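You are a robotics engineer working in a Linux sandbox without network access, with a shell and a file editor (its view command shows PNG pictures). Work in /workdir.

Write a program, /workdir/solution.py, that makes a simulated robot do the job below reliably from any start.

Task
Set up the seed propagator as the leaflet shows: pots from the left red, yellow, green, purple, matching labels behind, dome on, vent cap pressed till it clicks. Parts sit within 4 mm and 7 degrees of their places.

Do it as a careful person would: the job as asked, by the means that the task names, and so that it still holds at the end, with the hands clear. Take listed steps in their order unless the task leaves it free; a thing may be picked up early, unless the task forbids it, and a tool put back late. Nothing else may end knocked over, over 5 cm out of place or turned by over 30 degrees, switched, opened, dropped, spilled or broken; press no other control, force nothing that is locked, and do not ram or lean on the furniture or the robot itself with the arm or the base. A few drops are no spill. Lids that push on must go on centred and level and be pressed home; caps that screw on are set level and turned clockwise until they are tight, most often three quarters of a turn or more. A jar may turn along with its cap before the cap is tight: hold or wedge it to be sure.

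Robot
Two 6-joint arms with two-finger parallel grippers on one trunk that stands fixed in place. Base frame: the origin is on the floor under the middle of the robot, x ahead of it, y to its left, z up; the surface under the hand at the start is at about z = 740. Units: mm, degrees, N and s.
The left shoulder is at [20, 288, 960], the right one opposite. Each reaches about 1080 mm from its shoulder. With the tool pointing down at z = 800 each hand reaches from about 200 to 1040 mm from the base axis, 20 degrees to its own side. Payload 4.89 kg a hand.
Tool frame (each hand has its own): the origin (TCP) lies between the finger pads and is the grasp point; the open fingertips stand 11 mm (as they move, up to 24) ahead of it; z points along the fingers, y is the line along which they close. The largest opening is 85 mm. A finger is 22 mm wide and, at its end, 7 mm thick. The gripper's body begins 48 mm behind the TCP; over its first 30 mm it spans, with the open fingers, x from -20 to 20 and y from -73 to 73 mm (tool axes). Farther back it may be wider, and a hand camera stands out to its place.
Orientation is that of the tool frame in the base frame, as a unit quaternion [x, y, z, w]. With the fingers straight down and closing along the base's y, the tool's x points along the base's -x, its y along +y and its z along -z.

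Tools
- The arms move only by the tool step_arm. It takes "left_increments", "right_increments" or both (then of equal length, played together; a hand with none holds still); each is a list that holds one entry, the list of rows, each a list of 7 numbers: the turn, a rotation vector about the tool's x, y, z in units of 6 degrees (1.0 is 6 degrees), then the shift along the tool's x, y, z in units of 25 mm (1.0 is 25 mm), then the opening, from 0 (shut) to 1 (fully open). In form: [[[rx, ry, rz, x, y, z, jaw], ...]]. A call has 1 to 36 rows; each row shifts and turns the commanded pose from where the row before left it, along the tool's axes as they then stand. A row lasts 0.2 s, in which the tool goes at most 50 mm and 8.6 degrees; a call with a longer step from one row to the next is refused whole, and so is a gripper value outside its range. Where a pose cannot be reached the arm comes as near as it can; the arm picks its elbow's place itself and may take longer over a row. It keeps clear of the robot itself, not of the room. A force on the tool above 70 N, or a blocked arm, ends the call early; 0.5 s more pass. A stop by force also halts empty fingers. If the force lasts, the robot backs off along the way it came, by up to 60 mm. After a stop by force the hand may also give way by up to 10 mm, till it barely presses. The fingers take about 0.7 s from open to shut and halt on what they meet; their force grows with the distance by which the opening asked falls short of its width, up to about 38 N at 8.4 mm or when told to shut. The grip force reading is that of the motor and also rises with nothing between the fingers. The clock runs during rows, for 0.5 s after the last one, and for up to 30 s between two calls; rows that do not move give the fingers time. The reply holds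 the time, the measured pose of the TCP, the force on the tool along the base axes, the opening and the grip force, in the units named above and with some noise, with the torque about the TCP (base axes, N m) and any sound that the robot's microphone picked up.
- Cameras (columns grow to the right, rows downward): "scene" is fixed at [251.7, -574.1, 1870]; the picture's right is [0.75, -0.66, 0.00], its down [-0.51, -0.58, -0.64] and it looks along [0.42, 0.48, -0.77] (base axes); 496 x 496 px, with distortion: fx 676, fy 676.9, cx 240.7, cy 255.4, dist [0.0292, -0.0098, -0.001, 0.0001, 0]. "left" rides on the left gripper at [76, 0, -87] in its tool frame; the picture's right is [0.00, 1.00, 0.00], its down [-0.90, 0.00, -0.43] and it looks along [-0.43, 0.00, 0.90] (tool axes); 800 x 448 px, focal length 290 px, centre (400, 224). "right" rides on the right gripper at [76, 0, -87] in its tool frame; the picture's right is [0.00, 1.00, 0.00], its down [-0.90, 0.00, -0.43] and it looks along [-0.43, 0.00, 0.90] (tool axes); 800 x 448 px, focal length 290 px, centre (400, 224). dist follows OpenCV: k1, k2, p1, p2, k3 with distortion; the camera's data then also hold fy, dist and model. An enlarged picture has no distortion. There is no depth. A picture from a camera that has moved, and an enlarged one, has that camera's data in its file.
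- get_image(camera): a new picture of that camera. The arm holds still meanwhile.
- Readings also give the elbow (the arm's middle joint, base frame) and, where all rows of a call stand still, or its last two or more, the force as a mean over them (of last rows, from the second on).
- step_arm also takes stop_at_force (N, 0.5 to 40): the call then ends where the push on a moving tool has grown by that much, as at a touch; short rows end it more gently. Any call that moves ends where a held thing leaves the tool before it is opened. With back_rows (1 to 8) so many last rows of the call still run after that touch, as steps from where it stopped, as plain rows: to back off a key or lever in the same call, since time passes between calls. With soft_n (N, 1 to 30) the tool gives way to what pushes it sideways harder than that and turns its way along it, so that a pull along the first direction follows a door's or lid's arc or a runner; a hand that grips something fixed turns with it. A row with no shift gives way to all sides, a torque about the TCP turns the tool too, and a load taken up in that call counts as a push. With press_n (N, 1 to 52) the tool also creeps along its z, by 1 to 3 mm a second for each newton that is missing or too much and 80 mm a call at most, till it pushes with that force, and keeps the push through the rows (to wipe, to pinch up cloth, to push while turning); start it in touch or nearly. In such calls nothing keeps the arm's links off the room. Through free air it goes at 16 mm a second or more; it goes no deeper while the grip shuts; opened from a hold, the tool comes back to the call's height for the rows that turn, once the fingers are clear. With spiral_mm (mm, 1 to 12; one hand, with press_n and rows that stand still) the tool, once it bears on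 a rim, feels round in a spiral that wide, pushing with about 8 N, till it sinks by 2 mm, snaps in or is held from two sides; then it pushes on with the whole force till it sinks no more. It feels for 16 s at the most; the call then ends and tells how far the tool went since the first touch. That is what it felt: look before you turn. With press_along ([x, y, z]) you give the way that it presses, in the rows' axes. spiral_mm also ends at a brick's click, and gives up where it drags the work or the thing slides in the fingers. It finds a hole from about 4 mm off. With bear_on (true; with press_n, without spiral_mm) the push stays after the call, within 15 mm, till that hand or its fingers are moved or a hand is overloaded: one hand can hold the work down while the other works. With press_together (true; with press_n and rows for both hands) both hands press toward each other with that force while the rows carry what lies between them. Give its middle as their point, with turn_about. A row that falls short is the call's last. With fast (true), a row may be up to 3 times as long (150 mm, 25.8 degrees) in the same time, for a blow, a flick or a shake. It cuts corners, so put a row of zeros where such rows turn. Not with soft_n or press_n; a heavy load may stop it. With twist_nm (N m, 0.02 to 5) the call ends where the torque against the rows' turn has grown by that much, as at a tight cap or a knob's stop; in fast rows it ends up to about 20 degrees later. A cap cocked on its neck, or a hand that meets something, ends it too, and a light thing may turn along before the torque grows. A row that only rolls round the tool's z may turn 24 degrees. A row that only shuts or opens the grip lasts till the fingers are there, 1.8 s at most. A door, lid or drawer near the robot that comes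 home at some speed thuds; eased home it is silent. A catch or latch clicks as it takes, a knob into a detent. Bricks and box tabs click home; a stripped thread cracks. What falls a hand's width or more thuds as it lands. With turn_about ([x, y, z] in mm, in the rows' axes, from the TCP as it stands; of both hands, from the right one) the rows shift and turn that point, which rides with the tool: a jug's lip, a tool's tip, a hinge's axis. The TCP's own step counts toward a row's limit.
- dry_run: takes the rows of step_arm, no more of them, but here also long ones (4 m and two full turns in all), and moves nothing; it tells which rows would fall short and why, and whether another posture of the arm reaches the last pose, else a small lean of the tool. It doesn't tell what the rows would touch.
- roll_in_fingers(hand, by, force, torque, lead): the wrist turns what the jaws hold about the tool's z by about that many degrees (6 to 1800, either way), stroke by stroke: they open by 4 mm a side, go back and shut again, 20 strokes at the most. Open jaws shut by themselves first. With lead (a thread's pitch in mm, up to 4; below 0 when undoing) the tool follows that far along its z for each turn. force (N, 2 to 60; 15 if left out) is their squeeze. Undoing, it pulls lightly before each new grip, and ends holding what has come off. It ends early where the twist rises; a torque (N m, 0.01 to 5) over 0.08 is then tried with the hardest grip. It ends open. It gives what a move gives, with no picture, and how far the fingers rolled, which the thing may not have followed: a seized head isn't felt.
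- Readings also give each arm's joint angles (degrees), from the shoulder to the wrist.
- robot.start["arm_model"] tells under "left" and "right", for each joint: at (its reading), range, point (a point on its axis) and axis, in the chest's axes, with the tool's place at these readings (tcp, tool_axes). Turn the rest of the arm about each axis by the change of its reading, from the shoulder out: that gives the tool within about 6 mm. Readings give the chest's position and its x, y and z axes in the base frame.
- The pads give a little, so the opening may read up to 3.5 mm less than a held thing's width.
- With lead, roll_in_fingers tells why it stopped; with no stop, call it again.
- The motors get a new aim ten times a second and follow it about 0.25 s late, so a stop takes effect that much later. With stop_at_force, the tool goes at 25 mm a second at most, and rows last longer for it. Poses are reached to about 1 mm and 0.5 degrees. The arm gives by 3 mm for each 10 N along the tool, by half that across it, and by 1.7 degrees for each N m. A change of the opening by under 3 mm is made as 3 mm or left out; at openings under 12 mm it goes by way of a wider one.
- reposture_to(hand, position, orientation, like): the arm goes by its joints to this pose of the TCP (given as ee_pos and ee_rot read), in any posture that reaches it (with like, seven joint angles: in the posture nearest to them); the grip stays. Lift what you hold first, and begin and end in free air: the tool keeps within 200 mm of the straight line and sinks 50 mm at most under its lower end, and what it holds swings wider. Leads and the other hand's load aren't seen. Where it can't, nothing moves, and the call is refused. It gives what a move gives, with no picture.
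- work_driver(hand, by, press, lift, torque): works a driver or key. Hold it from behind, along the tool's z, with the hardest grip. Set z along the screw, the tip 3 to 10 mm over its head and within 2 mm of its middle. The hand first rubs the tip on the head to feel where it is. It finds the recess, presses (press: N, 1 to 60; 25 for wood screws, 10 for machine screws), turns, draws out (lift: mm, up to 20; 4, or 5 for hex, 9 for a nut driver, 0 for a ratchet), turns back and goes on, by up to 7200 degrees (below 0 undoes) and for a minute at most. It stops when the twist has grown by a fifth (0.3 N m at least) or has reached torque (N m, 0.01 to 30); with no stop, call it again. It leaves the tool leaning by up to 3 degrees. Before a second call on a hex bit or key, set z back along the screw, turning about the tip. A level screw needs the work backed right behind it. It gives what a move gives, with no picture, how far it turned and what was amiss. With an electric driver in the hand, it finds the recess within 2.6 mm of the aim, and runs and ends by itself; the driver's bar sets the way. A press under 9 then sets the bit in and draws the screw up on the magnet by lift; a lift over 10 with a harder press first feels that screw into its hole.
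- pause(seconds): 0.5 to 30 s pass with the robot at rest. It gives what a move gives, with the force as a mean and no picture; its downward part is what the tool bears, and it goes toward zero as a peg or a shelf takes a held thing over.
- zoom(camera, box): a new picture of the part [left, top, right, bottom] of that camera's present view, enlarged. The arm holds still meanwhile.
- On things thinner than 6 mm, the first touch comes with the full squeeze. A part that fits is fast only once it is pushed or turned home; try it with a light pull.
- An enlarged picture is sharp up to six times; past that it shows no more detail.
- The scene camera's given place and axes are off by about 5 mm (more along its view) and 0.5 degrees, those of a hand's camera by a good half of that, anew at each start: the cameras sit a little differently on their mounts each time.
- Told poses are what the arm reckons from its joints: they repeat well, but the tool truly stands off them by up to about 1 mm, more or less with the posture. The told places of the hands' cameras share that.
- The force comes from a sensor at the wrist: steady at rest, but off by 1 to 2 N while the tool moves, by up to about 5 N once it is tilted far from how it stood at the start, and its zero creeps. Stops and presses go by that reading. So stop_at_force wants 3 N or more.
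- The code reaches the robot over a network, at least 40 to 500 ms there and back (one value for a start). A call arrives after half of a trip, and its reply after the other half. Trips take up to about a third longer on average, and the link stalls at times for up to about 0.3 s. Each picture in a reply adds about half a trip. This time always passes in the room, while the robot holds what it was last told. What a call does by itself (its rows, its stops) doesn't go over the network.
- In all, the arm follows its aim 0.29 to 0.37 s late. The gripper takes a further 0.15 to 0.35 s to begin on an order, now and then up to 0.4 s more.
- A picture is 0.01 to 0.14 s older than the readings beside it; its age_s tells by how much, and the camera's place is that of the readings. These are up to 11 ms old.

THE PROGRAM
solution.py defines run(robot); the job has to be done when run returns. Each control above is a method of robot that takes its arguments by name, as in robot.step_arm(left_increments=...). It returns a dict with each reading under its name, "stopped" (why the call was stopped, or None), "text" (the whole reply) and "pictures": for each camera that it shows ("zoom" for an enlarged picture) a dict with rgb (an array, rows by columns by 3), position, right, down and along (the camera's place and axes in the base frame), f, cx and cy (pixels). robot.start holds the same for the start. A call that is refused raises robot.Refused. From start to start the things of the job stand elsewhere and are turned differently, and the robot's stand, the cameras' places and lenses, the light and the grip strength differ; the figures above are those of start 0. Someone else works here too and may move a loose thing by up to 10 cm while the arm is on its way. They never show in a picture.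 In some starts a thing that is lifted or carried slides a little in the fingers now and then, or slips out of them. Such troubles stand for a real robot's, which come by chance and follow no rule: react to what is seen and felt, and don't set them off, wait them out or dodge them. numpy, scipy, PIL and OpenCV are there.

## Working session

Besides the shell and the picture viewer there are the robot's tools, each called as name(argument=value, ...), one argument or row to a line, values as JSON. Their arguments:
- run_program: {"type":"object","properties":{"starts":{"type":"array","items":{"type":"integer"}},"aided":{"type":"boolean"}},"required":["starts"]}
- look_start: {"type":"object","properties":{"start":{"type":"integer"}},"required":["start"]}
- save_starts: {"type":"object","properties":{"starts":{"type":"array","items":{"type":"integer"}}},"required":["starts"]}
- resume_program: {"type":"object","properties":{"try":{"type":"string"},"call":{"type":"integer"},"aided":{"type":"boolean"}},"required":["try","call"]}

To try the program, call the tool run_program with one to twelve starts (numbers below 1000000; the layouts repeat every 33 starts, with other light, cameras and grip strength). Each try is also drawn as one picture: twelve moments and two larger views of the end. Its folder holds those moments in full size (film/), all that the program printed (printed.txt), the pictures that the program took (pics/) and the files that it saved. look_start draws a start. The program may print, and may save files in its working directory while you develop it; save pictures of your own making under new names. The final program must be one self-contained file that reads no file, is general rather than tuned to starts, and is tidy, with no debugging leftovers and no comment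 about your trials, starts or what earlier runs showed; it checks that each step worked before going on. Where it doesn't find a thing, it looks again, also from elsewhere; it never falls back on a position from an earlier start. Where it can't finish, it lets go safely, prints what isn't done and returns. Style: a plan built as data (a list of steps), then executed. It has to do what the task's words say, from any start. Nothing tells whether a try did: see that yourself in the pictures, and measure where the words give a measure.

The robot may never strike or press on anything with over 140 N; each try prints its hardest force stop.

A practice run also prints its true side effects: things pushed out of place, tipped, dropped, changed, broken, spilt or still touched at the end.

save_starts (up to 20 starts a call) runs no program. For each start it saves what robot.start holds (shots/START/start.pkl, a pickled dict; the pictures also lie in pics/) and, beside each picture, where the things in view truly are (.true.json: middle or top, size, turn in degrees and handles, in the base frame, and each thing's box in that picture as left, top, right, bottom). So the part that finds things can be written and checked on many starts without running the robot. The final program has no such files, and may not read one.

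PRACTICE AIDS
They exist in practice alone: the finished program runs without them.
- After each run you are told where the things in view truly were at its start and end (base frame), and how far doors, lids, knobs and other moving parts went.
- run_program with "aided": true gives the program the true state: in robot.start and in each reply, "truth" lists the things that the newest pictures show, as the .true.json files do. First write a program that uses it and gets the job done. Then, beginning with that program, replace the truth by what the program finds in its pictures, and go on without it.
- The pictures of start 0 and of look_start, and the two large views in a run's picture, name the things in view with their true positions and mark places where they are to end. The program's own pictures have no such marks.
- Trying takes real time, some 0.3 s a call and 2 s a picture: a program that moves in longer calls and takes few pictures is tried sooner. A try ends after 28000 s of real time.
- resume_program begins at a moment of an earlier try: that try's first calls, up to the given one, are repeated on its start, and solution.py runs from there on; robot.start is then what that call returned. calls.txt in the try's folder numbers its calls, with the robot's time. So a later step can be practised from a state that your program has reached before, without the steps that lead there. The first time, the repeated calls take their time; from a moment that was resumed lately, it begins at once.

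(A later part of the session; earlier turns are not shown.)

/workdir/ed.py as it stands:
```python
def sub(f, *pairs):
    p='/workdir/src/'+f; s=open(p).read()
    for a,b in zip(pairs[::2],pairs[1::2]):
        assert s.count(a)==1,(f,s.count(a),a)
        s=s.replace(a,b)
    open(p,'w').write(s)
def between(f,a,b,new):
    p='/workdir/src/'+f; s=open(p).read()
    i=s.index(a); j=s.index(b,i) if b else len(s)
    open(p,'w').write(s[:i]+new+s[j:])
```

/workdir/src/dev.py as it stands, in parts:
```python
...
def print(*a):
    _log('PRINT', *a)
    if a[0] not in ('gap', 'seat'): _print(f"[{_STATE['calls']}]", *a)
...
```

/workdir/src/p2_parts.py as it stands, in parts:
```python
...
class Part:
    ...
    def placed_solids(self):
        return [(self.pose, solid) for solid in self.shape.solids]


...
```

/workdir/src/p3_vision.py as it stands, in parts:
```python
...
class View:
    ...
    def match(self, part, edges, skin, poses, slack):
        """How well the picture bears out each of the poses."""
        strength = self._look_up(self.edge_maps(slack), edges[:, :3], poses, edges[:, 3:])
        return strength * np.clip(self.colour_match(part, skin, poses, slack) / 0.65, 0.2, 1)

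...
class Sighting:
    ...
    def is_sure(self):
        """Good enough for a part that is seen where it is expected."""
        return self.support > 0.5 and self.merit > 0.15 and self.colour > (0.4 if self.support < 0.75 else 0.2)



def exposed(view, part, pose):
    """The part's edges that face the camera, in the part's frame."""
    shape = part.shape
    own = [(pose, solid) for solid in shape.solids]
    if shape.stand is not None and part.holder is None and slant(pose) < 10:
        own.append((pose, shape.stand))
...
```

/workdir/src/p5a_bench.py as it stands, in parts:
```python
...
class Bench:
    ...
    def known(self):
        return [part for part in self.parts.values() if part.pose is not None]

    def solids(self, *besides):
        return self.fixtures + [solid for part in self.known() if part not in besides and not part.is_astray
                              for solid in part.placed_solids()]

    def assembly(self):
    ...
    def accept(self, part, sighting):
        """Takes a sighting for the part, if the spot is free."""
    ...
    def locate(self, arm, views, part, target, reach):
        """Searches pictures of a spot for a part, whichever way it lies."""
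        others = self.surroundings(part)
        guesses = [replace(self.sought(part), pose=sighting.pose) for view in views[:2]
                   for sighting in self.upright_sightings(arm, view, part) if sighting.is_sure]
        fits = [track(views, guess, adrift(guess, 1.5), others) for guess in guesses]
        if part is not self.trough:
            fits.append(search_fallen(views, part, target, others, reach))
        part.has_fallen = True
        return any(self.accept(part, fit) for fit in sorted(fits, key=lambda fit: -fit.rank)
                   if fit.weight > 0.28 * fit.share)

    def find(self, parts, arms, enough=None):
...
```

```bash
cd /workdir && cat src/p5c_grasps.py && cat src/p4_arm.py
```

```text
# ---------------------------------------------------------------- choosing grasps

MEETING = (620, 0, 1000)    # where one hand passes a part to the other
LEANS = (0, 5, 10, 15, 20, 25, 30, 35, 40, -10, -20)


def cheapest(options):
    """Of pairs of a cost and an option, the one with the least cost."""
    return min(options, key=lambda option: option[0], default=(np.inf, None))


def grip_pose(grip, yaw, lean):
    """The tool's pose in a part's frame, with the pads as far down the part as they may go."""
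    sine = np.sin(np.radians(lean))
    aside = np.clip(0.5 * (grip.high - grip.low) * sine, -8, 8)
    crossing = (0, 0, grip.low + (11 - abs(aside)) * abs(sine))
    return pointing(crossing, yaw, lean) @ frame((-aside, 0, -fingertip(grip.width)))


def meeting_pose(given, taken):
    """A pose of the part at which two hands with these grasps come from their own sides; or None."""
    lean = slant(given.tool, taken.tool) / 2
    for yaw in (35, 50):
        ways = [pointing(MEETING, yaw - 90 * grasp.arm.sign, lean) for grasp in (given, taken)]
        pose = frame(MEETING)
        pose[:3, :3] = Rotation.align_vectors(
            [ways[0][:3, 2], ways[1][:3, 2], ways[0][:3, 0]],
            [given.tool[:3, 2], taken.tool[:3, 2], given.tool[:3, 0]], (1, 1, 1e-3))[0].as_matrix()
        if all(grasp.arm.reaches(pose @ grasp.tool @ frame((0, 0, -back), turn))
               for grasp in (given, taken) for back, turn in ((0, 15), (70, -15))):
            return pose
    return None


class Planner:
    """Weighs the ways to get a part from where it lies onto its seat."""

    def __init__(self, bench, part):
        self.bench, self.part, self.shape = bench, part, part.shape
        self.floor = min(part.heights.min(), TABLE + BOARD + 3)
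        self.solids = bench.solids(bench.parts[part.name]) + [(np.eye(4), box(2000, 2000, 0, self.floor - 3))]
        self.level = max(member.heights.max() for member in bench.known() if member.is_seated) + 20
        self.yaws = (-90, 90) if self.shape.symmetry else range(-180, 180, 10)
        self._seatings = {}

    def strain(self, arm, tool, opening, lift):
        """How awkward a pose is: close to other things, steep, with the wrist turned far, or tried before."""
        if slant(tool, DOWN) > 52 or not (arm.reaches(tool) and arm.reaches(raised(tool, lift))):
            return np.inf
        room = clearance(arm.bulk(tool, opening), self.solids)
        misses = sum(norm(tool[:3, 3] - miss[:3, 3]) < 14 and norm(turn_between(tool, miss)) < 25
                     for miss in self.bench.misses)
        return (4 * max(5 - room, 0) + 100 * (room < 0.5) + 40 * misses
                + slant(tool, DOWN) / 4 + abs(arm.posture(tool)[1]) / 30)

    def picking(self, grasp):
        lift = max(self.level - self.part.heights.min(), 75)
        return self.strain(grasp.arm, self.part.pose @ grasp.tool, grasp.opening, lift)

    def seatings(self, arm, grip, lean):
        """The cost of setting the part down, for each direction in which the hand may face."""
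        if (arm, grip.low, lean) not in self._seatings:
            place = self.part.place
            self._seatings[arm, grip.low, lean] = {
                yaw: 20 * (lean < 0) + self.strain(arm, place @ grip_pose(grip, yaw, lean),
                                                   grip.width + PUT_PLAY, self.level - place[2, 3])
                for yaw in self.yaws}
        return self._seatings[arm, grip.low, lean]

    def safe_seatings(self, arm, grip, lean):
        """Those costs, and a little more where the hand couldn't make up for a swing of the part."""
        costs, *swung = (self.seatings(arm, grip, lean + swing) for swing in (0, -10, 10))
        return {yaw: cost + sum(10 * (other[yaw] > 100) for other in swung) for yaw, cost in costs.items()}

    def final_turn(self, arm):
        """How best to turn the part on its seat, as it now sits in the fingers; None if no way will do."""
        grasp, place = arm.grasp, self.part.place
        cost, turn = cheapest(
            (self.strain(arm, place @ frame(yaw=grasp.turn + extra) @ inv(arm.hold), grasp.width + PUT_PLAY,
                         self.shape.entry + 6) + 60 * (extra != 0), grasp.turn + extra)
            for extra in range(0, 360, self.shape.symmetry or 20))
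        return turn if cost < 135 else None

    def direct(self):
        """The best grasp from which the part goes straight onto its seat, with its cost."""
        grip, best = self.shape.grip, (np.inf, None)
        reversal = np.inf if self.shape is PLATE else 15 * (self.shape is LABEL)
        for lean, arm in product(LEANS, self.bench.arms.values()):
            if abs(lean) / 4 > best[0]:
                break
            for yaw in self.yaws:
                grasp = Grasp(arm, grip_pose(grip, yaw, lean), grip.width, 0.0)
                picking = self.picking(grasp)
                for final, seating in self.safe_seatings(arm, grip, lean).items() if picking < best[0] else ():
                    cost = picking + seating + (0 if final == yaw else reversal)
                    if cost < best[0]:
                        best = cost, replace(grasp, turn=final - yaw)
        return best

    def pinch_pose(self, grip, jaws, lean, aside):
        """The tool's pose for a pinch, as deep as the floor allows, and the share of the grip that it covers."""
        down, tip = -(self.part.pose @ jaws)[2, :3], fingertip(grip.width)
        tool = jaws @ frame(pitch=np.degrees(np.arctan2(down[0], down[2])) + lean) @ frame((aside, 0, 8 - tip))
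        hand = hand_surface(grip.width + 4)
        tool = tool @ frame((0, 0, min(carry(self.part.pose @ tool, hand)[:, 2].min() - self.floor, 0)))
        patch = carry(inv(tool), np.linspace((0, 0, grip.low), (0, 0, grip.high), 9))
        is_free = clearance(carry(self.part.pose @ tool, hand), self.part.placed_solids()) > 0.7
        return tool, is_free * np.mean((np.abs(patch[:, 0]) < 11) & (patch[:, 2] < tip + 0.3))

    def pinches(self):
        """The grasps that only pick the part up, with their costs."""
        spins = (90,) if self.shape.symmetry else range(0, 180, 20)
        asides = (0, 4, -4, 8, -8, 11, -11) if self.shape.is_flat else (0, 5, -5)
        for grip, spin, aside in product(self.shape.pinches, spins, asides):
            jaws = frame((0, 0, (grip.low + grip.high) / 2), spin)
            if abs((self.part.pose @ jaws)[2, 1]) > 0.7:
                continue
            poses = [self.pinch_pose(grip, jaws, lean, aside) for lean in (0, 6, -6, 12, -12, 20, -20, 30, -30)]
            for arm, flip in product(self.bench.arms.values(), (0, 180)):
                grasps = [(Grasp(arm, tool @ frame(yaw=flip), grip.width), cover) for tool, cover in poses if cover > 0.5]
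                yield cheapest((self.picking(grasp) + 20 * (1 - cover), grasp) for grasp, cover in grasps)

    def meeting(self, given, margin):
        """The other hand's grasp on a part that is held like this, and the part's pose for it; or None."""
        arm = self.bench.other(given.arm)
        hand = [(given.tool, solid) for play in (0, PUT_PLAY) for solid in hand_solids(given.width + play)]
        for shorter in (0, 8)[:1 + self.shape.is_flat]:
            grip = replace(self.shape.grip, low=self.shape.grip.low + shorter)
            cost, lean, final = min((cost, lean, yaw) for lean in LEANS
                                    for yaw, cost in self.seatings(arm, grip, lean).items())
            grasps = [Grasp(arm, grip_pose(grip, yaw, lean), grip.width, final - yaw) for yaw in self.yaws]
            rooms = [clearance(carry(grasp.tool, hand_surface(grip.width + PICK_PLAY)), hand) for grasp in grasps]
            for index in np.argsort(rooms)[::-1]:
                pose = meeting_pose(given, grasps[index]) if rooms[index] > margin and cost < 100 else None
                if pose is not None:
                    return grasps[index], pose
        return None

    def best(self):
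        """The best grasp: a direct one if it can be had, else one for passing the part on or laying it aside."""
        best = self.direct()
        if best[0] > 45 and self.part.has_fallen:
            for cost, grasp in sorted(self.pinches(), key=lambda option: option[0])[:80]:
                if cost + 25 > min(best[0], 125):
                    break
                best = cheapest((best, (cost + (25 if self.meeting(grasp, 4) else 55), grasp)))
        return best

    def poke(self, arms):
        """An arm, and its pose with the shut fingertips on the middle of the part's top."""
        top = np.r_[self.part.middle[:2], self.part.heights.max()]
        poses = [pointing(top, yaw, lean) @ frame((0, 0, -fingertip(0)))
                 for lean in range(0, 41, 4) for yaw in range(-90, 91, 30)]
        cost, best = cheapest((self.strain(arm, raised(pose, 6), 0, 30), (arm, pose)) for arm in arms for pose in poses)
        if cost > 100:
            raise Trouble(f"no fingertips get at the top of the {self.part.name}")
        return best

# ---------------------------------------------------------------- the arms

DOWN = frame(pitch=180)    # fingers straight down, closing along y, the camera toward the robot
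LENS = frame((76, 0, -87), pitch=-25.45) @ frame(yaw=90)    # the camera in the tool's frame
PICTURE, FOCAL = np.array([800, 448]), 290.0
FULL_OPENING = 85.0
PICK_PLAY, PINCH_PLAY, PUT_PLAY = 12, 9, 6    # how much wider than a part the jaws open to take it or to leave it
ELBOW_ROOM = 45.0    # how far a forearm may always go outside of its shoulder


class Trouble(Exception):
    """A step didn't go as it should; it may be tried again."""


def fingertip(opening):
    """How far the fingertips stand ahead of the TCP."""
    return float(np.interp(opening, (0, 17, 42, 59, 85), (24, 23.6, 21.7, 18.5, 10.5)))


def finger_solids(opening):
    tip = fingertip(opening)
    sections = ((11, 7, 0, 6), (11, 13, 6, 40), (20, 31, 40, 65))
    return [box(half_width, thickness / 2, tip - end, tip - start, y=side * (opening + thickness) / 2)
            for half_width, thickness, start, end in sections for side in (-1, 1)]


def hand_solids(opening):
    return finger_solids(opening) + [box(20, 73, -95, -48), cylinder(40, -240, -78),
                                     box(18, 30, -120, -79, x=80), box(11, 30, -119, -77, x=-39)]


@lru_cache(maxsize=None)
def hand_surface(opening):
    return np.vstack([solid.surface(3 if index < 4 else 12) for index, solid in enumerate(hand_solids(opening))])


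def pointing(position, yaw=0.0, lean=0.0):
    """A tool pose whose fingers point down and lean toward the direction `yaw`."""
    return frame(position, yaw, -lean) @ DOWN


def viewpoint(target, distance, yaw=0.0, lean=0.0, above=10.0):
    """The tool pose from which the camera sees the target some degrees above the picture's middle."""
    tool = pointing((0, 0, 0), yaw, lean)
    return frame(target - carry(tool @ LENS @ frame(roll=above), (0, 0, distance))) @ tool


@dataclass
class Grasp:
    arm: "Arm"
    tool: np.ndarray       # the tool's pose in the part's frame
    width: float
    turn: float = None     # how the part is turned on its seat; None if it can't be seated from this grasp

    @property
    def opening(self):
        return self.width + (PINCH_PLAY if self.turn is None else PICK_PLAY)


class Arm:
    def __init__(self, robot, side):
        self.robot, self.side = robot, side
        self.sign = 1 if side == "left" else -1
        self.shoulder = np.add(robot.start["chest position"], robot.start["arm_model"][side]["point"][0])
        self.mount, self.is_calibrated = np.eye(4), False
        self.leeway = ELBOW_ROOM        # how far outside of the shoulder there is known to be room, low down
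        self.jaws = FULL_OPENING
        self.load = self.grasp = None   # the part in the fingers, and how it was taken
        self.hold = None                # the load's pose in the tool's frame
        self.usual_hold = None          # that pose as it was grasped, or after its last slide
        self.lie = None                 # a pose in which the load can rest
        self.heard_click = False
        self._read(robot.start)

    def _read(self, reply):
        self.pose = frame(reply[f"{self.side}_ee_pos"])
        self.pose[:3, :3] = Rotation.from_quat(reply[f"{self.side}_ee_rot"]).as_matrix()
        self.opening = reply[f"{self.side}_width"]
        self.heard_click |= any(sound in str(reply.get("heard")) for sound in ("snap", "click"))
        if self.load is not None:
            self.load.pose = self.pose @ self.hold

    def posture(self, pose):
        """Where the forearm ends, seen from the shoulder, and the last joint's angle at a pose."""
        wrist = pose[:3, 3] - 242 * pose[:3, 2] - self.shoulder
        bearing = np.arctan2(wrist[1], wrist[0]) + self.sign * np.arcsin(134 / norm(wrist[:2]))
        across = np.array([-np.sin(bearing), np.cos(bearing), 0])
        link = np.cross(pose[:3, 2], across)
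        link /= norm(link)
        return (wrist - 100 * link + 134 * self.sign * across,
                np.degrees(np.arctan2(-link @ pose[:3, 1], -link @ pose[:3, 0])))

    def reaches(self, pose):
        """Whether the arm gets there without swinging its forearm out to where a wall may be."""
        forearm, roll = self.posture(pose)
        leeway = self.leeway if forearm[2] < 225 else ELBOW_ROOM
        return norm(forearm) < 802 and abs(roll) < 160 and self.sign * forearm[1] < leeway

    def bulk(self, pose, opening):
        """Points on the hand, and under the joints behind it."""
        joints = np.linspace(carry(pose, (0, 0, -242)), self.shoulder + self.posture(pose)[0], 4)
        return np.vstack([carry(pose, hand_surface(round(opening))),
                          *(joint + circle(45, -66, 8)[:, :3] for joint in joints)])

    def between(self, start, goal, shares):
        """Poses on the straight way, turning so that the last joint stays within its range."""
        swing = Rotation.align_vectors([goal[:3, 2]], [start[:3, 2]])[0].as_rotvec(degrees=True)
        twist = turn_between(nudge([0, 0, 0, *swing]) @ start, goal)[2]
        needed = self.posture(start)[1] - self.posture(goal)[1]
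        twist = needed + wrap(twist - needed)
        poses = np.array([nudge([0, 0, 0, *share * swing]) @ start @ frame(yaw=share * twist)
                          for share in shares])
        poses[:, :3, 3] = start[:3, 3] + np.outer(shares, goal[:3, 3] - start[:3, 3])
        return poses

    def _path(self, waypoints, pace, is_eased):
        poses = (self.pose,) + waypoints
        return [row for a, b in zip(poses, poses[1:]) for row in self._rows(a, b, pace, is_eased)]

    def _rows(self, start, goal, pace, is_eased):
        sweep = 20 * norm(turn_between(*self.between(start, goal, (0.45, 0.5))))
        count = int(max(norm(goal[:3, 3] - start[:3, 3]) / pace, sweep / 7.5)) + 1
        steps = np.r_[0.3, 0.7, np.ones(count - 1), 0.7, 0.3] if is_eased and count > 1 else np.ones(count)
        poses = self.between(start, goal, np.r_[0, np.cumsum(steps)] / steps.sum())
        return [[*turn_between(a, b) / 6, *(inv(a) @ b)[:3, 3] / 25, self.jaws / FULL_OPENING]
                for a, b in zip(poses, poses[1:])]

    def _play(self, rows, **options):
        for first in range(0, len(rows), 36):
            chunk = np.array(rows[first:first + 36], float).tolist()
            reply = self.robot.step_arm(**{f"{self.side}_increments": [chunk]}, **options)
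            self._read(reply)
            if self.load is not None and (self.opening < self.grasp.width - 6
                                          or "left the tool" in (reply["stopped"] or "")):
                lost, self.load = self.load, None
                lost.holder, lost.is_astray = None, True
                raise Trouble(f"the {lost.name} slipped out of the fingers")
            if reply["stopped"]:
                break
        return reply

    def move(self, *waypoints, pace=40.0):
        reply = self._play(self._path(waypoints, pace, True))
        if reply["stopped"]:
            raise Trouble(f"the {self.side} arm was stopped: {reply['stopped']}")

    def feel(self, *waypoints, force=6.0, pace=2.0):
        """Creeps along until the hand meets something; tells whether it did."""
        return bool(self._play(self._path(waypoints, pace, False), stop_at_force=force)["stopped"])

    def press(self, force, shift=(0, 0, 0)):
        """Pushes straight down, perhaps while shifting."""
        row = [0, 0, 0, *np.dot(shift, self.pose[:3, :3]) / 250, self.jaws / FULL_OPENING]
        self._play([row] * 10, press_n=force, press_along=(-self.pose[2, :3]).tolist())

    def set_jaws(self, opening):
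        self.jaws = float(np.clip(opening, 0, FULL_OPENING))
        self._play([[0, 0, 0, 0, 0, 0, self.jaws / FULL_OPENING]])

    def take(self, part, grasp):
        """Shuts the jaws on a part, which centres it between them."""
        self.set_jaws(grasp.width - 9)
        if not -5 < self.opening - grasp.width < 2.5:
            width, part.has_fallen = self.opening, True
            self.set_jaws(grasp.opening)
            raise Trouble(f"the jaws shut to {width:.0f} mm on the {part.name}")
        self.load, self.grasp, self.hold = part, grasp, inv(self.pose) @ part.pose
        self.hold[1, 3] -= carry(self.hold, grasp.tool[:3, 3])[1]
        self.usual_hold, self.lie = self.hold, part.pose if grasp.turn is None else part.place
        part.holder, part.is_seated, part.has_fallen = self, False, False

    def correct_hold(self, rise):
        """Notes that the load is higher than it looked, which means nearer to the camera."""
        ray = self.load.middle - (self.pose @ LENS)[:3, 3]
        self.load.pose = frame(ray / ray[2] * rise) @ self.load.pose
        self.hold = self.usual_hold = inv(self.pose) @ self.load.pose

    def release(self):
        if self.load.holder is self:
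            self.load.holder = None
        self.load = None
        self.set_jaws(self.grasp.width + PUT_PLAY)

    def look(self, points):
        """An enlarged picture that takes in the points, as far as the camera's view allows."""
        local = carry(inv(self.pose @ LENS), points)
        pixels = np.clip(PICTURE / 2 + FOCAL * local[:, :2] / np.maximum(local[:, 2:], 20), 0, PICTURE)
        size = PICTURE * np.clip((np.ptp(pixels, axis=0) / PICTURE).max(), 0.3, 1)
        corner = np.clip((pixels.min(axis=0) + pixels.max(axis=0) - size) / 2, 0, PICTURE - size)
        reply = self.robot.zoom(camera=self.side, box=np.r_[corner, corner + size].astype(int).tolist())
        margin = (1, -0.3 if self.load is None else 1.3, 1)
        fingers = [(self.pose, replace(solid, half=solid.half + margin)) for solid in finger_solids(self.opening)]
        return View(reply["pictures"]["zoom"], self.mount, fingers)
```

```bash
cd /workdir && cat > t_acc.py <<'E'
import re,glob,numpy as np
rows=[]
for f in sorted(glob.glob('runs/02*/log.txt')):
    for l in open(f):
        m=re.match(r'\[(\d+)\] search_fallen (.*?) (OK|no) h(\S+) s(\S+) c(\S+) m(\S+) \[(.*?)\] \S+ t(\S+) ?(ERR \[(.*?)\])?',l)
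        if m:
            e=np.linalg.norm([float(x) for x in m[11].split()]) if m[11] else None
            rows.append((f.split('/')[1],int(m[1]),m[2],*[float(m[i]) for i in (4,5,6,7)],e,m[8]))
print(len(rows))
T=[r for r in rows if r[7] is not None and r[7]<6]; F=[r for r in rows if r[7] is not None and r[7]>=6]; N=[r for r in rows if r[7] is None]
w=lambda r:r[4]*r[5]*r[6]
print('true low'); [print(r, round(w(r),2)) for r in sorted(T,key=w)[:22]]
print('false high support'); [print(r, round(w(r),2)) for r in sorted(F,key=lambda r:-r[4])[:22]]
print('unknown'); [print(r, round(w(r),2)) for r in sorted(N,key=w)[:40]]
E
python3 t_acc.py
```

```text
538
true low
('021_start34', 887, 'yellow label', 0.93, 0.67, 0.33, 0.27, np.float64(3.269556544854363), '829.9 136.3 784.6') 0.06
('021_start34', 814, 'yellow label', 0.93, 0.75, 0.4, 0.31, np.float64(3.3256578296631782), '827.6 136.3 783.7') 0.09
('021_start34', 306, 'yellow label', 0.93, 0.74, 0.4, 0.32, np.float64(4.268489194082608), '828.2 137.6 782.3') 0.09
('021_start34', 893, 'yellow label', 0.97, 0.5, 0.58, 0.36, np.float64(4.935585071701226), '831.8 129.4 787.8') 0.1
('021_start34', 385, 'yellow label', 0.98, 0.46, 0.65, 0.36, np.float64(5.923681287847955), '832.3 129.4 789.2') 0.11
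('021_start34', 611, 'yellow label', 0.93, 0.43, 0.65, 0.42, np.float64(1.9), '816.  150.3 815. ') 0.12
('021_start34', 801, 'yellow label', 0.94, 0.52, 0.62, 0.38, np.float64(3.445286635390443), '832.6 126.6 785.3') 0.12
('021_start34', 703, 'yellow label', 0.95, 0.45, 0.65, 0.42, np.float64(1.5297058540778357), '816.5 151.5 814.3') 0.12
('021_start34', 293, 'yellow label', 0.89, 0.46, 0.66, 0.41, np.float64(5.664803615307419), '822.  113.6 804. ') 0.12
('021_start34', 538, 'yellow label', 0.76, 0.51, 0.59, 0.42, np.float64(5.987486951969082), '832.  120.8 805.3') 0.13
('021_start34', 519, 'yellow label', 0.92, 0.45, 0.68, 0.43, np.float64(3.870400496072725), '817.5 150.8 811.5') 0.13
('021_start34', 367, 'yellow label', 0.88, 0.47, 0.67, 0.42, np.float64(3.3436506994600976), '813.4 117.9 819.9') 0.13
('025_start135', 793, 'cap', 1.0, 0.82, 0.43, 0.38, np.float64(1.1224972160321824), ' 570.4 -119.3  739.9') 0.13
('021_start36', 180, 'red label', 1.0, 0.89, 0.41, 0.37, np.float64(1.3152946437965907), '833.2 -91.7 754.9') 0.14
('025_start135', 973, 'cap', 1.0, 0.87, 0.4, 0.39, np.float64(1.174734012447073), ' 569.8 -119.   740.4') 0.14
('021_start34', 881, 'yellow label', 0.84, 0.44, 0.78, 0.41, np.float64(2.6795522013948525), '812.3 121.2 821.5') 0.14
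('021_start34', 599, 'yellow label', 0.88, 0.46, 0.73, 0.42, np.float64(5.07247474118896), '812.1 118.2 822.4') 0.14
('025_start135', 1063, 'cap', 1.0, 0.87, 0.43, 0.39, np.float64(1.2083045973594573), ' 570.6 -119.1  739.7') 0.15
('025_start135', 883, 'cap', 1.0, 0.87, 0.43, 0.4, np.float64(1.2806248474865698), ' 570.6 -119.2  739.8') 0.15
('021_start34', 789, 'yellow label', 0.62, 0.53, 0.66, 0.43, np.float64(3.683748091278773), '815.4 120.7 782.9') 0.15
('021_start36', 280, 'green label', 1.0, 0.77, 0.49, 0.4, np.float64(1.3114877048604001), ' 857.9 -200.4  741. ') 0.15
('025_start135', 1153, 'cap', 1.0, 0.88, 0.44, 0.39, np.float64(1.187434208703792), ' 570.6 -119.2  740.2') 0.15
false high support
('020_start34', 453, 'cap', 1.0, 0.72, 0.84, 0.55, np.float64(393.0043511209513), ' 984.5 -496.5  735.9') 0.33
('020_start34', 475, 'cap', 1.0, 0.72, 0.82, 0.54, np.float64(393.7471523706553), ' 997.  -496.5  735.5') 0.32
('020_start34', 683, 'cap', 1.0, 0.72, 0.83, 0.6, np.float64(403.4963568608768), ' 886.4 -498.4  734.7') 0.36
('020_start34', 481, 'cap', 0.97, 0.71, 0.81, 0.52, np.float64(395.23742231726993), ' 893.7 -491.8  744.5') 0.3
('020_start34', 597, 'cap', 0.97, 0.71, 0.88, 0.59, np.float64(398.17841478412663), ' 896.9 -495.3  739.4') 0.37
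('020_start34', 941, 'cap', 1.0, 0.71, 0.79, 0.49, np.float64(395.57484753204415), ' 870.9 -487.   752.2') 0.27
('025_start135', 656, 'cap', 0.67, 0.71, 0.6, 0.58, np.float64(542.0492320813673), '409.4 397.1 734.4') 0.25
('020_start34', 769, 'cap', 1.0, 0.7, 0.86, 0.59, np.float64(400.1668402054323), ' 890.9 -496.1  738.1') 0.36
('021_start34', 750, 'yellow label', 1.0, 0.7, 0.41, 0.3, np.float64(444.64824299664116), ' 818.  -326.8  747.8') 0.09
('020_start34', 459, 'cap', 1.0, 0.69, 0.85, 0.56, np.float64(399.5810430938885), ' 883.9 -494.2  741. ') 0.33
('020_start34', 855, 'cap', 1.0, 0.69, 0.83, 0.58, np.float64(399.4401582214787), ' 886.4 -494.6  740.8') 0.33
('021_start34', 954, 'yellow label', 1.0, 0.69, 0.6, 0.38, np.float64(444.64850162797137), ' 831.3 -329.2  743. ') 0.16
('025_start135', 617, 'cap', 0.94, 0.69, 0.68, 0.55, np.float64(497.7219605362014), ' 913.9 -484.3  733.3') 0.26
('021_start34', 630, 'yellow label', 0.93, 0.68, 0.41, 0.33, np.float64(16.563212248836276), '806.3 137.7 836.8') 0.09
('025_start135', 858, 'cap', 0.67, 0.68, 0.58, 0.52, np.float64(652.8285379791542), '410.7 512.9 753.7') 0.21
('020_start34', 439, 'cap', 1.0, 0.67, 0.83, 0.54, np.float64(397.98283882599765), ' 883.3 -492.4  743.8') 0.3
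('021_start34', 934, 'yellow label', 1.0, 0.67, 0.41, 0.28, np.float64(445.61245494263284), ' 819.2 -328.4  746.9') 0.08
('025_start135', 566, 'cap', 0.61, 0.66, 0.64, 0.6, np.float64(534.294684607661), '409.8 389.3 742.1') 0.25
('021_start34', 340, 'yellow label', 1.0, 0.65, 0.52, 0.4, np.float64(452.22757545289073), ' 828.2 -330.7  731.3') 0.14
('025_start135', 948, 'cap', 0.64, 0.65, 0.68, 0.55, np.float64(532.8315118308976), '410.7 387.8 757.1') 0.24
('021_start34', 940, 'yellow label', 1.0, 0.64, 0.46, 0.37, np.float64(449.5436463793032), ' 824.  -328.9  737.2') 0.11
('025_start135', 746, 'cap', 0.64, 0.64, 0.69, 0.56, np.float64(535.6005787898292), '410.1 390.6 745.8') 0.25
unknown
('024_start125', 164, 'green pot', 1.0, 0.73, 0.9, 0.74, None, ' 731.6 -105.9  751.6') 0.49
('022_start111', 230, 'dome', 1.0, 0.78, 1.0, 0.63, None, '815.3 505.8 750.3') 0.49
('024_start125', 148, 'green pot', 1.0, 0.87, 0.92, 0.75, None, ' 732.9 -112.   751.2') 0.6
('024_start123', 133, 'purple pot', 1.0, 0.89, 0.9, 0.8, None, ' 771.3 -105.7  753.2') 0.64
('024_start118', 123, 'green pot', 1.0, 0.92, 0.9, 0.8, None, ' 729.  -100.1  753. ') 0.66
('022_start106', 287, 'dome', 1.0, 0.9, 1.0, 0.74, None, '600.3 118.1 739.9') 0.67
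('023_start113', 112, 'green pot', 0.92, 0.96, 0.94, 0.81, None, ' 789.8 -160.3  751.6') 0.73
('024_start126', 259, 'cap', 1.0, 0.95, 0.98, 0.79, None, ' 945.3 -102.3  752. ') 0.74
('023_start104', 119, 'green pot', 1.0, 0.93, 0.98, 0.81, None, '741.9   9.1 752.2') 0.74
('023_start106', 92, 'red pot', 1.0, 0.96, 0.99, 0.82, None, ' 841.9 -250.3  752.5') 0.78
```

```bash
cd /workdir && python3 - <<'E'
import cv2,numpy as np
a=[cv2.imread(f'runs/025_start135/ov{n}.jpg') for n in (617,656,527,566)]
cv2.imwrite('tmp/m.png',np.vstack([np.hstack(a[:2]),np.hstack(a[2:])]))
E
```

```text
(no output)
```

View /workdir/tmp/m.png

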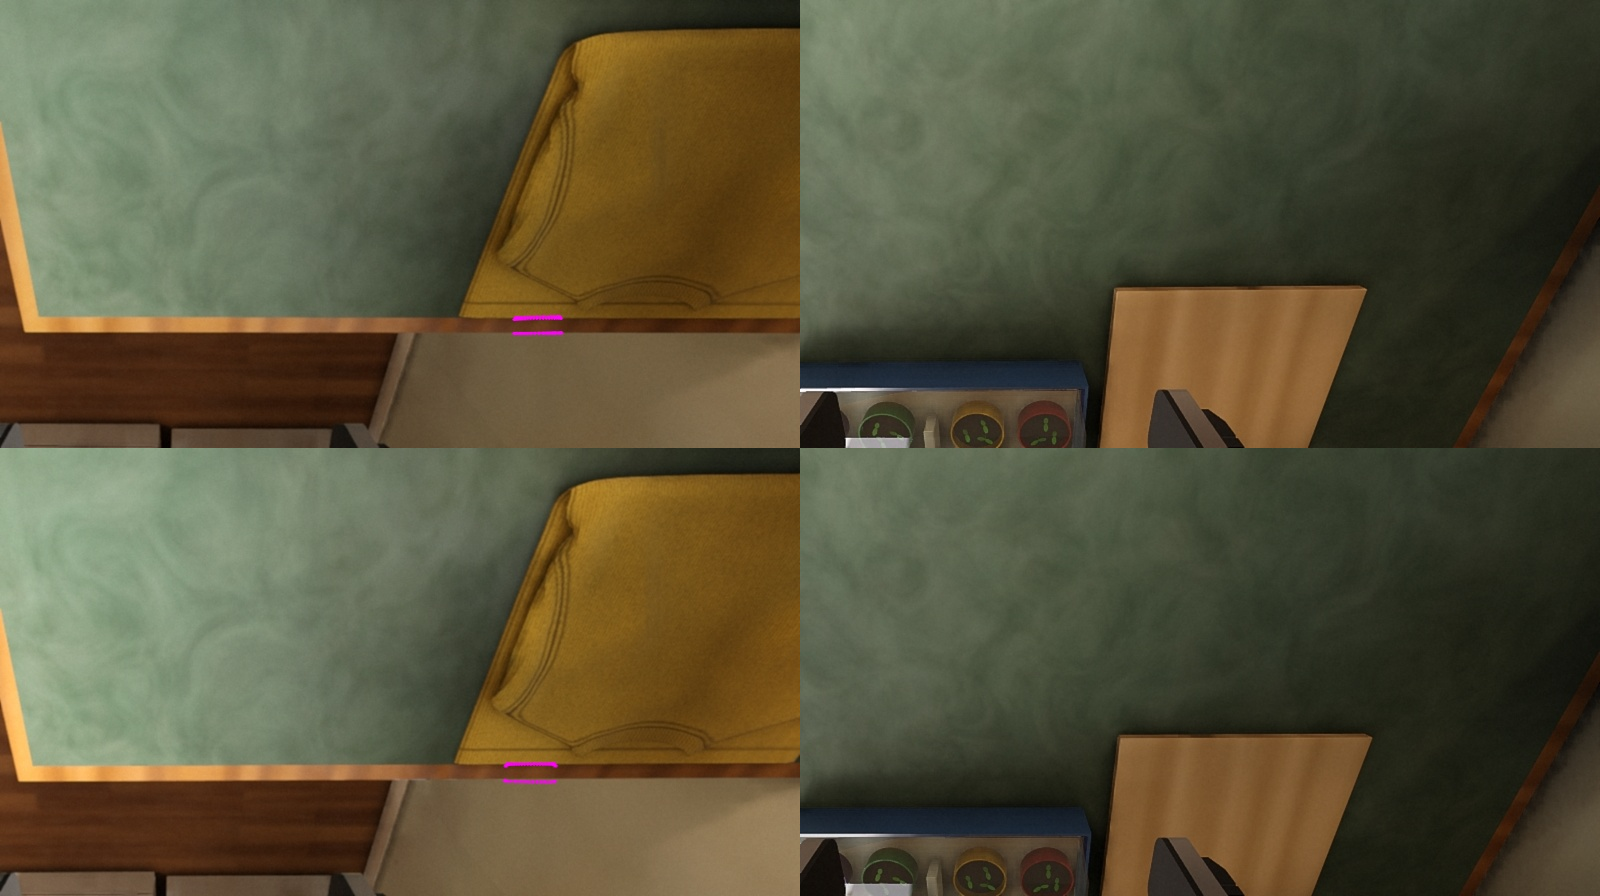

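```bash
cd /workdir && python3 - <<'E'
from ed import *
sub('p3_vision.py','''        return self.support > 0.5 and self.merit > 0.15 and self.colour > (0.4 if self.support < 0.75 else 0.2)



''','''        return self.support > 0.5 and self.merit > 0.15 and self.colour > (0.4 if self.support < 0.75 else 0.2)

    @property
    def is_telling(self):
        """Good enough for a part that may lie any way; where the edges fit well, glare may pale the colour."""
        return self.weight > (0.28 if self.support < 0.76 else 0.12) * self.share


''')
sub('p5a_bench.py','''        return any(self.accept(part, fit) for fit in sorted(fits, key=lambda fit: -fit.rank)
                   if fit.weight > 0.28 * fit.share)
''','''        return any(self.accept(part, fit) for fit in sorted(fits, key=lambda fit: -fit.rank) if fit.is_telling)
''','''        return self.fixtures + [solid for part in self.known() if part not in besides and not part.is_astray
                              for solid in part.placed_solids()]
''','''        return self.fixtures + [solid for part in self.known() if part not in besides and not part.is_astray
                                for solid in part.placed_solids()]
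''')
E
grep -n "PRINT" runs/025_start135/log.txt | head -30 | cut -c1-150; grep -n "PRINT" runs/025_start136/log.txt | grep -v "gap\|seat " | head -30 | cut -c1-150;  grep -h "^\[.*\] search cap" runs/025_start135/log.txt | sed -n 1,30p | cut -c1-150
```

```text
162:[59] PRINT Trying to set the plate into the trough: the plate slipped out of the fingers.
199:[84] PRINT gap plate -0.0
205:[87] PRINT seat plate [-0.8  0.6 38.1] 0.0
228:[102] PRINT gap red pot -0.1
235:[105] PRINT seat red pot [-110.7   -9.7  -29.1] 0.0
252:[118] PRINT Trying to set the yellow pot in: EXP dropped the yellow pot.
287:[141] PRINT gap yellow pot -0.0
294:[144] PRINT seat yellow pot [-45.1 -10.2 -29.1] 0.1
318:[160] PRINT gap green pot 0.3
325:[163] PRINT seat green pot [ 44.5  -9.6 -29.1] 0.3
348:[178] PRINT gap purple pot 0.0
355:[181] PRINT seat purple pot [111.9  -9.2 -29. ] 0.3
378:[196] PRINT gap red label 0.2
385:[199] PRINT seat red label [-111.2   31.1    1. ] 0.1
402:[212] PRINT Trying to stick the yellow label in: EXP dropped the yellow label.
466:[248] PRINT Trying to stick the yellow label in: neither hand can take the yellow label to its place.
519:[278] PRINT Trying to stick the yellow label in: neither hand can take the yellow label to its place.
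546:[295] PRINT gap green label -0.2
553:[298] PRINT seat green label [45.3 31.   1.2] 0.3
569:[310] PRINT Trying to stick the purple label in: EXP dropped the purple label.
620:[330] PRINT Trying to stick the purple label in: the purple label didn't show in the fingers.
672:[364] PRINT gap purple label -0.6
679:[367] PRINT seat purple label [111.1  29.4   0.8] 0.4
749:[405] PRINT gap yellow label 0.2
756:[408] PRINT seat yellow label [-44.9  30.9   1.1] 0.3
762:[412] PRINT seat red pot [-111.1   -9.3  -29.7] 0.2
765:[412] PRINT seat red label [-111.6   31.3    0.7] 0.1
768:[412] PRINT seat yellow pot [-45.2 -10.  -29.3] 0.1
771:[412] PRINT seat yellow label [-45.1  31.1   0.9] 0.2
774:[412] PRINT seat green pot [ 44.6  -9.6 -29.1] 0.2
281:[134] PRINT Trying to set the purple pot in: EXP dropped the purple pot.
372:[191] PRINT Trying to stick the yellow label in: EXP dropped the yellow label.
436:[227] PRINT Trying to stick the yellow label in: neither hand can take the yellow label to its place.
491:[254] PRINT Trying to stick the yellow label in: the yellow label isn't between the fingers.
587:[309] PRINT Trying to stick the purple label in: EXP dropped the purple label.
688:[361] PRINT Trying to put the dome on: EXP dropped the dome.
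752:[401] PRINT Trying to set the vent cap on: EXP dropped the cap.
[41] search cap no h1.00 s0.22 c0.48 m0.22 [1161.7  361.   752.1] 0.0 t0.0 ERR [2.167e+02 4.810e+02 1.000e-01] 0.0 tilt 0.0/0
[41] search cap no h1.00 s0.38 c0.57 m0.15 [619.7 740.8 739.7] -0.0 t0.0 ERR [-325.3  860.8  -12.3] 0.0 tilt 0.0/0
[43] search cap OK h1.00 s0.89 c0.78 m0.72 [ 946.1 -120.5  752. ] 0.0 t0.0 ERR [ 1.1 -0.5  0. ] 0.0 tilt 0.0/0
[43] search cap OK h1.00 s0.71 c0.78 m0.70 [ 952.4 -127.5  740.4] 0.0 t0.1 ERR [  7.4  -7.4 -11.6] 0.0 tilt 0.1/0
[475] search cap no h1.00 s0.37 c0.89 m0.50 [971.1 -98.2 751.2] -0.0 t0.0 ERR [-6.9 -0.2  3.2] 0.0 tilt 0.0/29
[475] search cap no h0.79 s0.38 c0.89 m0.45 [ 979.9 -102.1  740. ] -0.0 t0.0 ERR [ 1.9 -4.1 -8. ] 0.0 tilt 0.0/29
[475] search cap no h1.00 s0.38 c0.93 m0.51 [ 968.6 -100.1  753.2] -0.0 t0.1 ERR [-9.4 -2.1  5.2] 0.0 tilt 0.1/29
[475] search cap no h0.78 s0.40 c0.92 m0.47 [ 979.3 -101.1  740. ] 0.0 t0.0 ERR [ 1.3 -3.1 -8. ] 0.0 tilt 0.0/29
[495] search cap no h1.00 s0.49 c0.48 m0.46 [ 567.6 -113.   752.3] 0.0 t0.0 ERR [-2.4  5.  12.3] 0.0 tilt 0.0/0
[495] search cap OK h1.00 s0.88 c0.39 m0.43 [ 570.2 -118.9  740.4] 0.0 t0.1 ERR [ 0.2 -0.9  0.4] 0.0 tilt 0.1/0
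[495] search cap no h1.00 s0.47 c0.17 m0.17 [ 562.5 -119.7  752.2] 0.0 t0.0 ERR [-7.5 -1.7 12.2] 0.0 tilt 0.0/0
[495] search cap no h1.00 s0.38 c0.42 m0.19 [ 561.3 -118.7  740.1] -0.0 t0.0 ERR [-8.7 -0.7  0.1] 0.0 tilt 0.0/0
[501] search cap OK h1.00 s0.79 c0.40 m0.38 [ 567.6 -113.6  751.9] 0.0 t0.0 ERR [-2.4  4.4 11.9] 0.0 tilt 0.0/0
[501] search cap OK h1.00 s0.86 c0.35 m0.35 [ 570.  -118.3  741.1] 0.0 t0.1 ERR [-0.  -0.3  1.1] 0.0 tilt 0.1/0
[501] search cap no h1.00 s0.67 c0.17 m0.16 [ 562.4 -118.8  752.1] -0.0 t0.0 ERR [-7.6 -0.8 12.1] 0.0 tilt 0.0/0
[501] search cap no h1.00 s0.95 c0.14 m0.15 [ 569.5 -118.7  740.5] -0.0 t0.0 ERR [-0.5 -0.7  0.5] 0.0 tilt 0.0/0
[507] search cap OK h1.00 s0.72 c0.74 m0.74 [ 569.  -115.   752.1] 0.0 t0.0 ERR [-1.   3.  12.1] 0.0 tilt 0.0/0
[507] search cap OK h1.00 s0.82 c0.74 m0.74 [ 570.4 -119.2  740.2] 0.0 t0.0 ERR [ 0.4 -1.2  0.2] 0.0 tilt 0.0/0
[507] search cap no h1.00 s0.58 c0.22 m0.20 [ 563.7 -120.7  752. ] 0.0 t0.0 ERR [-6.3 -2.7 12. ] 0.0 tilt 0.0/0
[507] search cap no h1.00 s0.90 c0.19 m0.15 [ 569.6 -118.8  740.4] -0.0 t0.0 ERR [-0.4 -0.8  0.4] 0.0 tilt 0.0/0
[513] search cap no h1.00 s0.49 c0.28 m0.10 [888.7 -76.1 752.1] 0.0 t0.0 ERR [318.7  41.9  12.1] 0.0 tilt 0.0/0
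[513] search cap no h1.00 s0.28 c0.50 m0.18 [ 867.9 -465.4  740.2] 0.0 t0.0 ERR [ 2.979e+02 -3.474e+02  2.000e-01] 0.0 tilt 0.0/0
[513] search cap no h1.00 s0.47 c0.32 m0.11 [ 893.5 -161.9  752.2] 0.0 t0.0 ERR [323.5 -43.9  12.2] 0.0 tilt 0.0/0
[513] search cap no h0.60 s0.35 c0.36 m0.17 [901.4 -62.8 740.3] -0.0 t0.0 ERR [3.314e+02 5.520e+01 3.000e-01] 0.0 tilt 0.0/0
[520] search cap OK h1.00 s0.67 c0.80 m0.74 [ 570.  -106.2  751.5] 0.0 t0.1 ERR [-0.  11.8 11.5] 0.0 tilt 0.1/0
[520] search cap OK h1.00 s0.92 c0.79 m0.74 [ 571.1 -118.4  739.8] 0.0 t0.0 ERR [ 1.1 -0.4 -0.2] 0.0 tilt 0.0/0
[520] search cap no h1.00 s0.56 c0.17 m0.19 [ 565.1 -110.6  752.2] 0.0 t0.1 ERR [-4.9  7.4 12.2] 0.0 tilt 0.1/0
[520] search cap no h1.00 s0.93 c0.17 m0.18 [ 570.6 -117.9  740.4] 0.0 t0.0 ERR [0.6 0.1 0.4] 0.0 tilt 0.0/0
[527] search cap no h1.00 s0.44 c0.87 m0.75 [ 572.  -123.2  752.3] 0.0 t0.0 ERR [ 2.  -5.2 12.3] 0.0 tilt 0.0/0
[527] search cap OK h1.00 s0.63 c0.87 m0.75 [ 569.8 -119.   739.9] -0.0 t0.0 ERR [-0.2 -1.  -0.1] 0.0 tilt 0.0/0
```

```bash
cd /workdir && cat > t_acc2.py <<'E'
import re,glob,numpy as np
rows=[]
for f in sorted(glob.glob('runs/02[1-5]*/log.txt')):
    for l in open(f):
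        m=re.match(r'\[(\d+)\] (track|search) (.*?) (OK|no) h(\S+) s(\S+) c(\S+) m(\S+) \[(.*?)\] \S+ t(\S+) ?(ERR \[(.*?)\])?',l)
        if m:
            e=round(float(np.linalg.norm([float(x) for x in m[12].split()])),1) if m[12] else None
            rows.append((f.split('/')[1],int(m[1]),m[2],m[3],m[4],*[float(m[i]) for i in (5,6,7,8)],e,m[9]))
print(len(rows))
print('track, not sure with high support')
for r in rows:
    if r[2]=='track' and r[4]=='no' and r[6]>0.75: print(r)
print('cap tracks sure, lowest colour')
for r in sorted([r for r in rows if r[2]=='track' and r[3]=='cap' and r[4]=='OK' and r[0][:3] in('022','023','024')],key=lambda r:r[7])[:15]: print(r)
print('all tracks sure, lowest colour')
for r in sorted([r for r in rows if r[2]=='track' and r[4]=='OK' and r[0][:3] in('022','023','024')],key=lambda r:r[7])[:15]: print(r)
E
python3 t_acc2.py | cut -c1-150 | head -90
```

```text
19334
track, not sure with high support
('021_start42', 264, 'track', 'yellow label', 'no', 1.0, 0.85, 0.18, 0.2, 0.6, '600.9 -93.4 741.6')
('021_start42', 304, 'track', 'yellow label', 'no', 1.0, 0.88, 0.13, 0.16, 0.6, '601.  -93.3 741.5')
('021_start42', 653, 'track', 'yellow label', 'no', 1.0, 0.89, 0.11, 0.16, 1.1, '600.6 -93.4 742.1')
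('021_start42', 713, 'track', 'yellow label', 'no', 1.0, 0.84, 0.1, 0.16, 0.7, '600.9 -93.3 741.5')
('021_start42', 793, 'track', 'yellow label', 'no', 1.0, 0.85, 0.15, 0.18, 0.8, '600.8 -93.1 741.6')
('025_start135', 321, 'track', 'purple label', 'no', 0.29, 0.77, 0.12, 0.1, 1.9, '911.8 -76.5 754.4')
('025_start135', 324, 'track', 'purple label', 'no', 0.3, 0.86, 0.16, 0.14, 3.3, '911.3 -77.7 768.6')
('025_start135', 325, 'track', 'purple label', 'no', 0.29, 0.89, 0.15, 0.12, 3.4, '911.1 -77.7 768.6')
('025_start135', 780, 'track', 'cap', 'no', 1.0, 0.97, 0.08, 0.16, 0.7, ' 570.2 -117.4  739.6')
cap tracks sure, lowest colour
('023_start112', 263, 'track', 'cap', 'OK', 0.88, 0.97, 0.66, 0.77, None, '804.4  40.4 881.7')
('023_start112', 263, 'track', 'cap', 'OK', 0.89, 0.97, 0.66, 0.77, None, '804.4  40.4 881.7')
('023_start112', 260, 'track', 'cap', 'OK', 0.88, 0.99, 0.67, 0.77, None, '803.4  41.1 895.5')
('023_start112', 260, 'track', 'cap', 'OK', 0.88, 0.99, 0.67, 0.77, None, '803.4  41.1 895.5')
('023_start106', 289, 'track', 'cap', 'OK', 0.79, 0.84, 0.71, 0.77, None, '851.1  40.3 867.6')
('023_start106', 289, 'track', 'cap', 'OK', 0.71, 0.81, 0.71, 0.76, None, '851.3  40.2 867.2')
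('022_start100', 249, 'track', 'cap', 'OK', 1.0, 0.95, 0.72, 0.68, None, ' 942.1 -161.9  752. ')
('022_start100', 249, 'track', 'cap', 'OK', 1.0, 0.96, 0.72, 0.68, None, ' 942.1 -161.8  752. ')
('022_start106', 327, 'track', 'cap', 'OK', 0.74, 0.84, 0.73, 0.77, None, '852.   40.3 867.7')
('022_start106', 327, 'track', 'cap', 'OK', 0.75, 0.85, 0.73, 0.76, None, '851.9  40.5 867.8')
('022_start108', 237, 'track', 'cap', 'OK', 1.0, 0.95, 0.74, 0.68, None, ' 945.8 -121.8  751.6')
('022_start108', 237, 'track', 'cap', 'OK', 1.0, 0.95, 0.74, 0.68, None, ' 945.8 -121.8  751.6')
('022_start108', 234, 'track', 'cap', 'OK', 1.0, 0.93, 0.76, 0.61, None, ' 945.7 -121.9  751.3')
('022_start108', 234, 'track', 'cap', 'OK', 1.0, 0.93, 0.76, 0.61, None, ' 945.7 -121.9  751.3')
('023_start112', 268, 'track', 'cap', 'OK', 1.0, 0.9, 0.76, 0.75, None, '803.8  40.2 869. ')
all tracks sure, lowest colour
('022_start111', 130, 'track', 'purple pot', 'OK', 0.93, 0.98, 0.37, 0.41, None, '791.2  29.4 787.6')
('022_start111', 130, 'track', 'purple pot', 'OK', 0.93, 0.99, 0.37, 0.41, None, '791.2  29.3 787.6')
('022_start111', 127, 'track', 'purple pot', 'OK', 0.93, 1.0, 0.39, 0.48, None, '793.2  27.9 807.2')
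('022_start111', 127, 'track', 'purple pot', 'OK', 0.93, 1.0, 0.39, 0.48, None, '793.2  27.8 807.2')
('022_start102', 530, 'track', 'trough', 'OK', 0.92, 0.59, 0.4, 0.27, None, '806.5 141.8 742. ')
('022_start102', 902, 'track', 'trough', 'OK', 0.87, 0.58, 0.4, 0.23, None, '801.8 144.2 739.6')
('022_start102', 641, 'track', 'trough', 'OK', 0.87, 0.54, 0.41, 0.24, None, '805.6 144.6 740.1')
('022_start102', 356, 'track', 'trough', 'OK', 0.92, 0.61, 0.42, 0.27, None, '806.4 141.7 742.3')
('022_start102', 380, 'track', 'trough', 'OK', 0.87, 0.64, 0.42, 0.29, None, '803.5 141.9 742.7')
('022_start102', 467, 'track', 'trough', 'OK', 0.87, 0.54, 0.42, 0.27, None, '805.6 141.4 740.7')
('022_start102', 554, 'track', 'trough', 'OK', 0.88, 0.59, 0.42, 0.28, None, '801.1 141.9 740.9')
('022_start102', 617, 'track', 'trough', 'OK', 0.93, 0.61, 0.42, 0.29, None, '806.4 141.2 740.7')
('022_start102', 815, 'track', 'trough', 'OK', 0.87, 0.52, 0.42, 0.24, None, '805.4 144.5 740.6')
('022_start101', 156, 'track', 'purple pot', 'OK', 0.9, 0.99, 0.43, 0.4, None, '792.6 128.4 787.5')
('022_start101', 156, 'track', 'purple pot', 'OK', 0.9, 0.99, 0.44, 0.41, None, '792.6 128.4 787.5')
```

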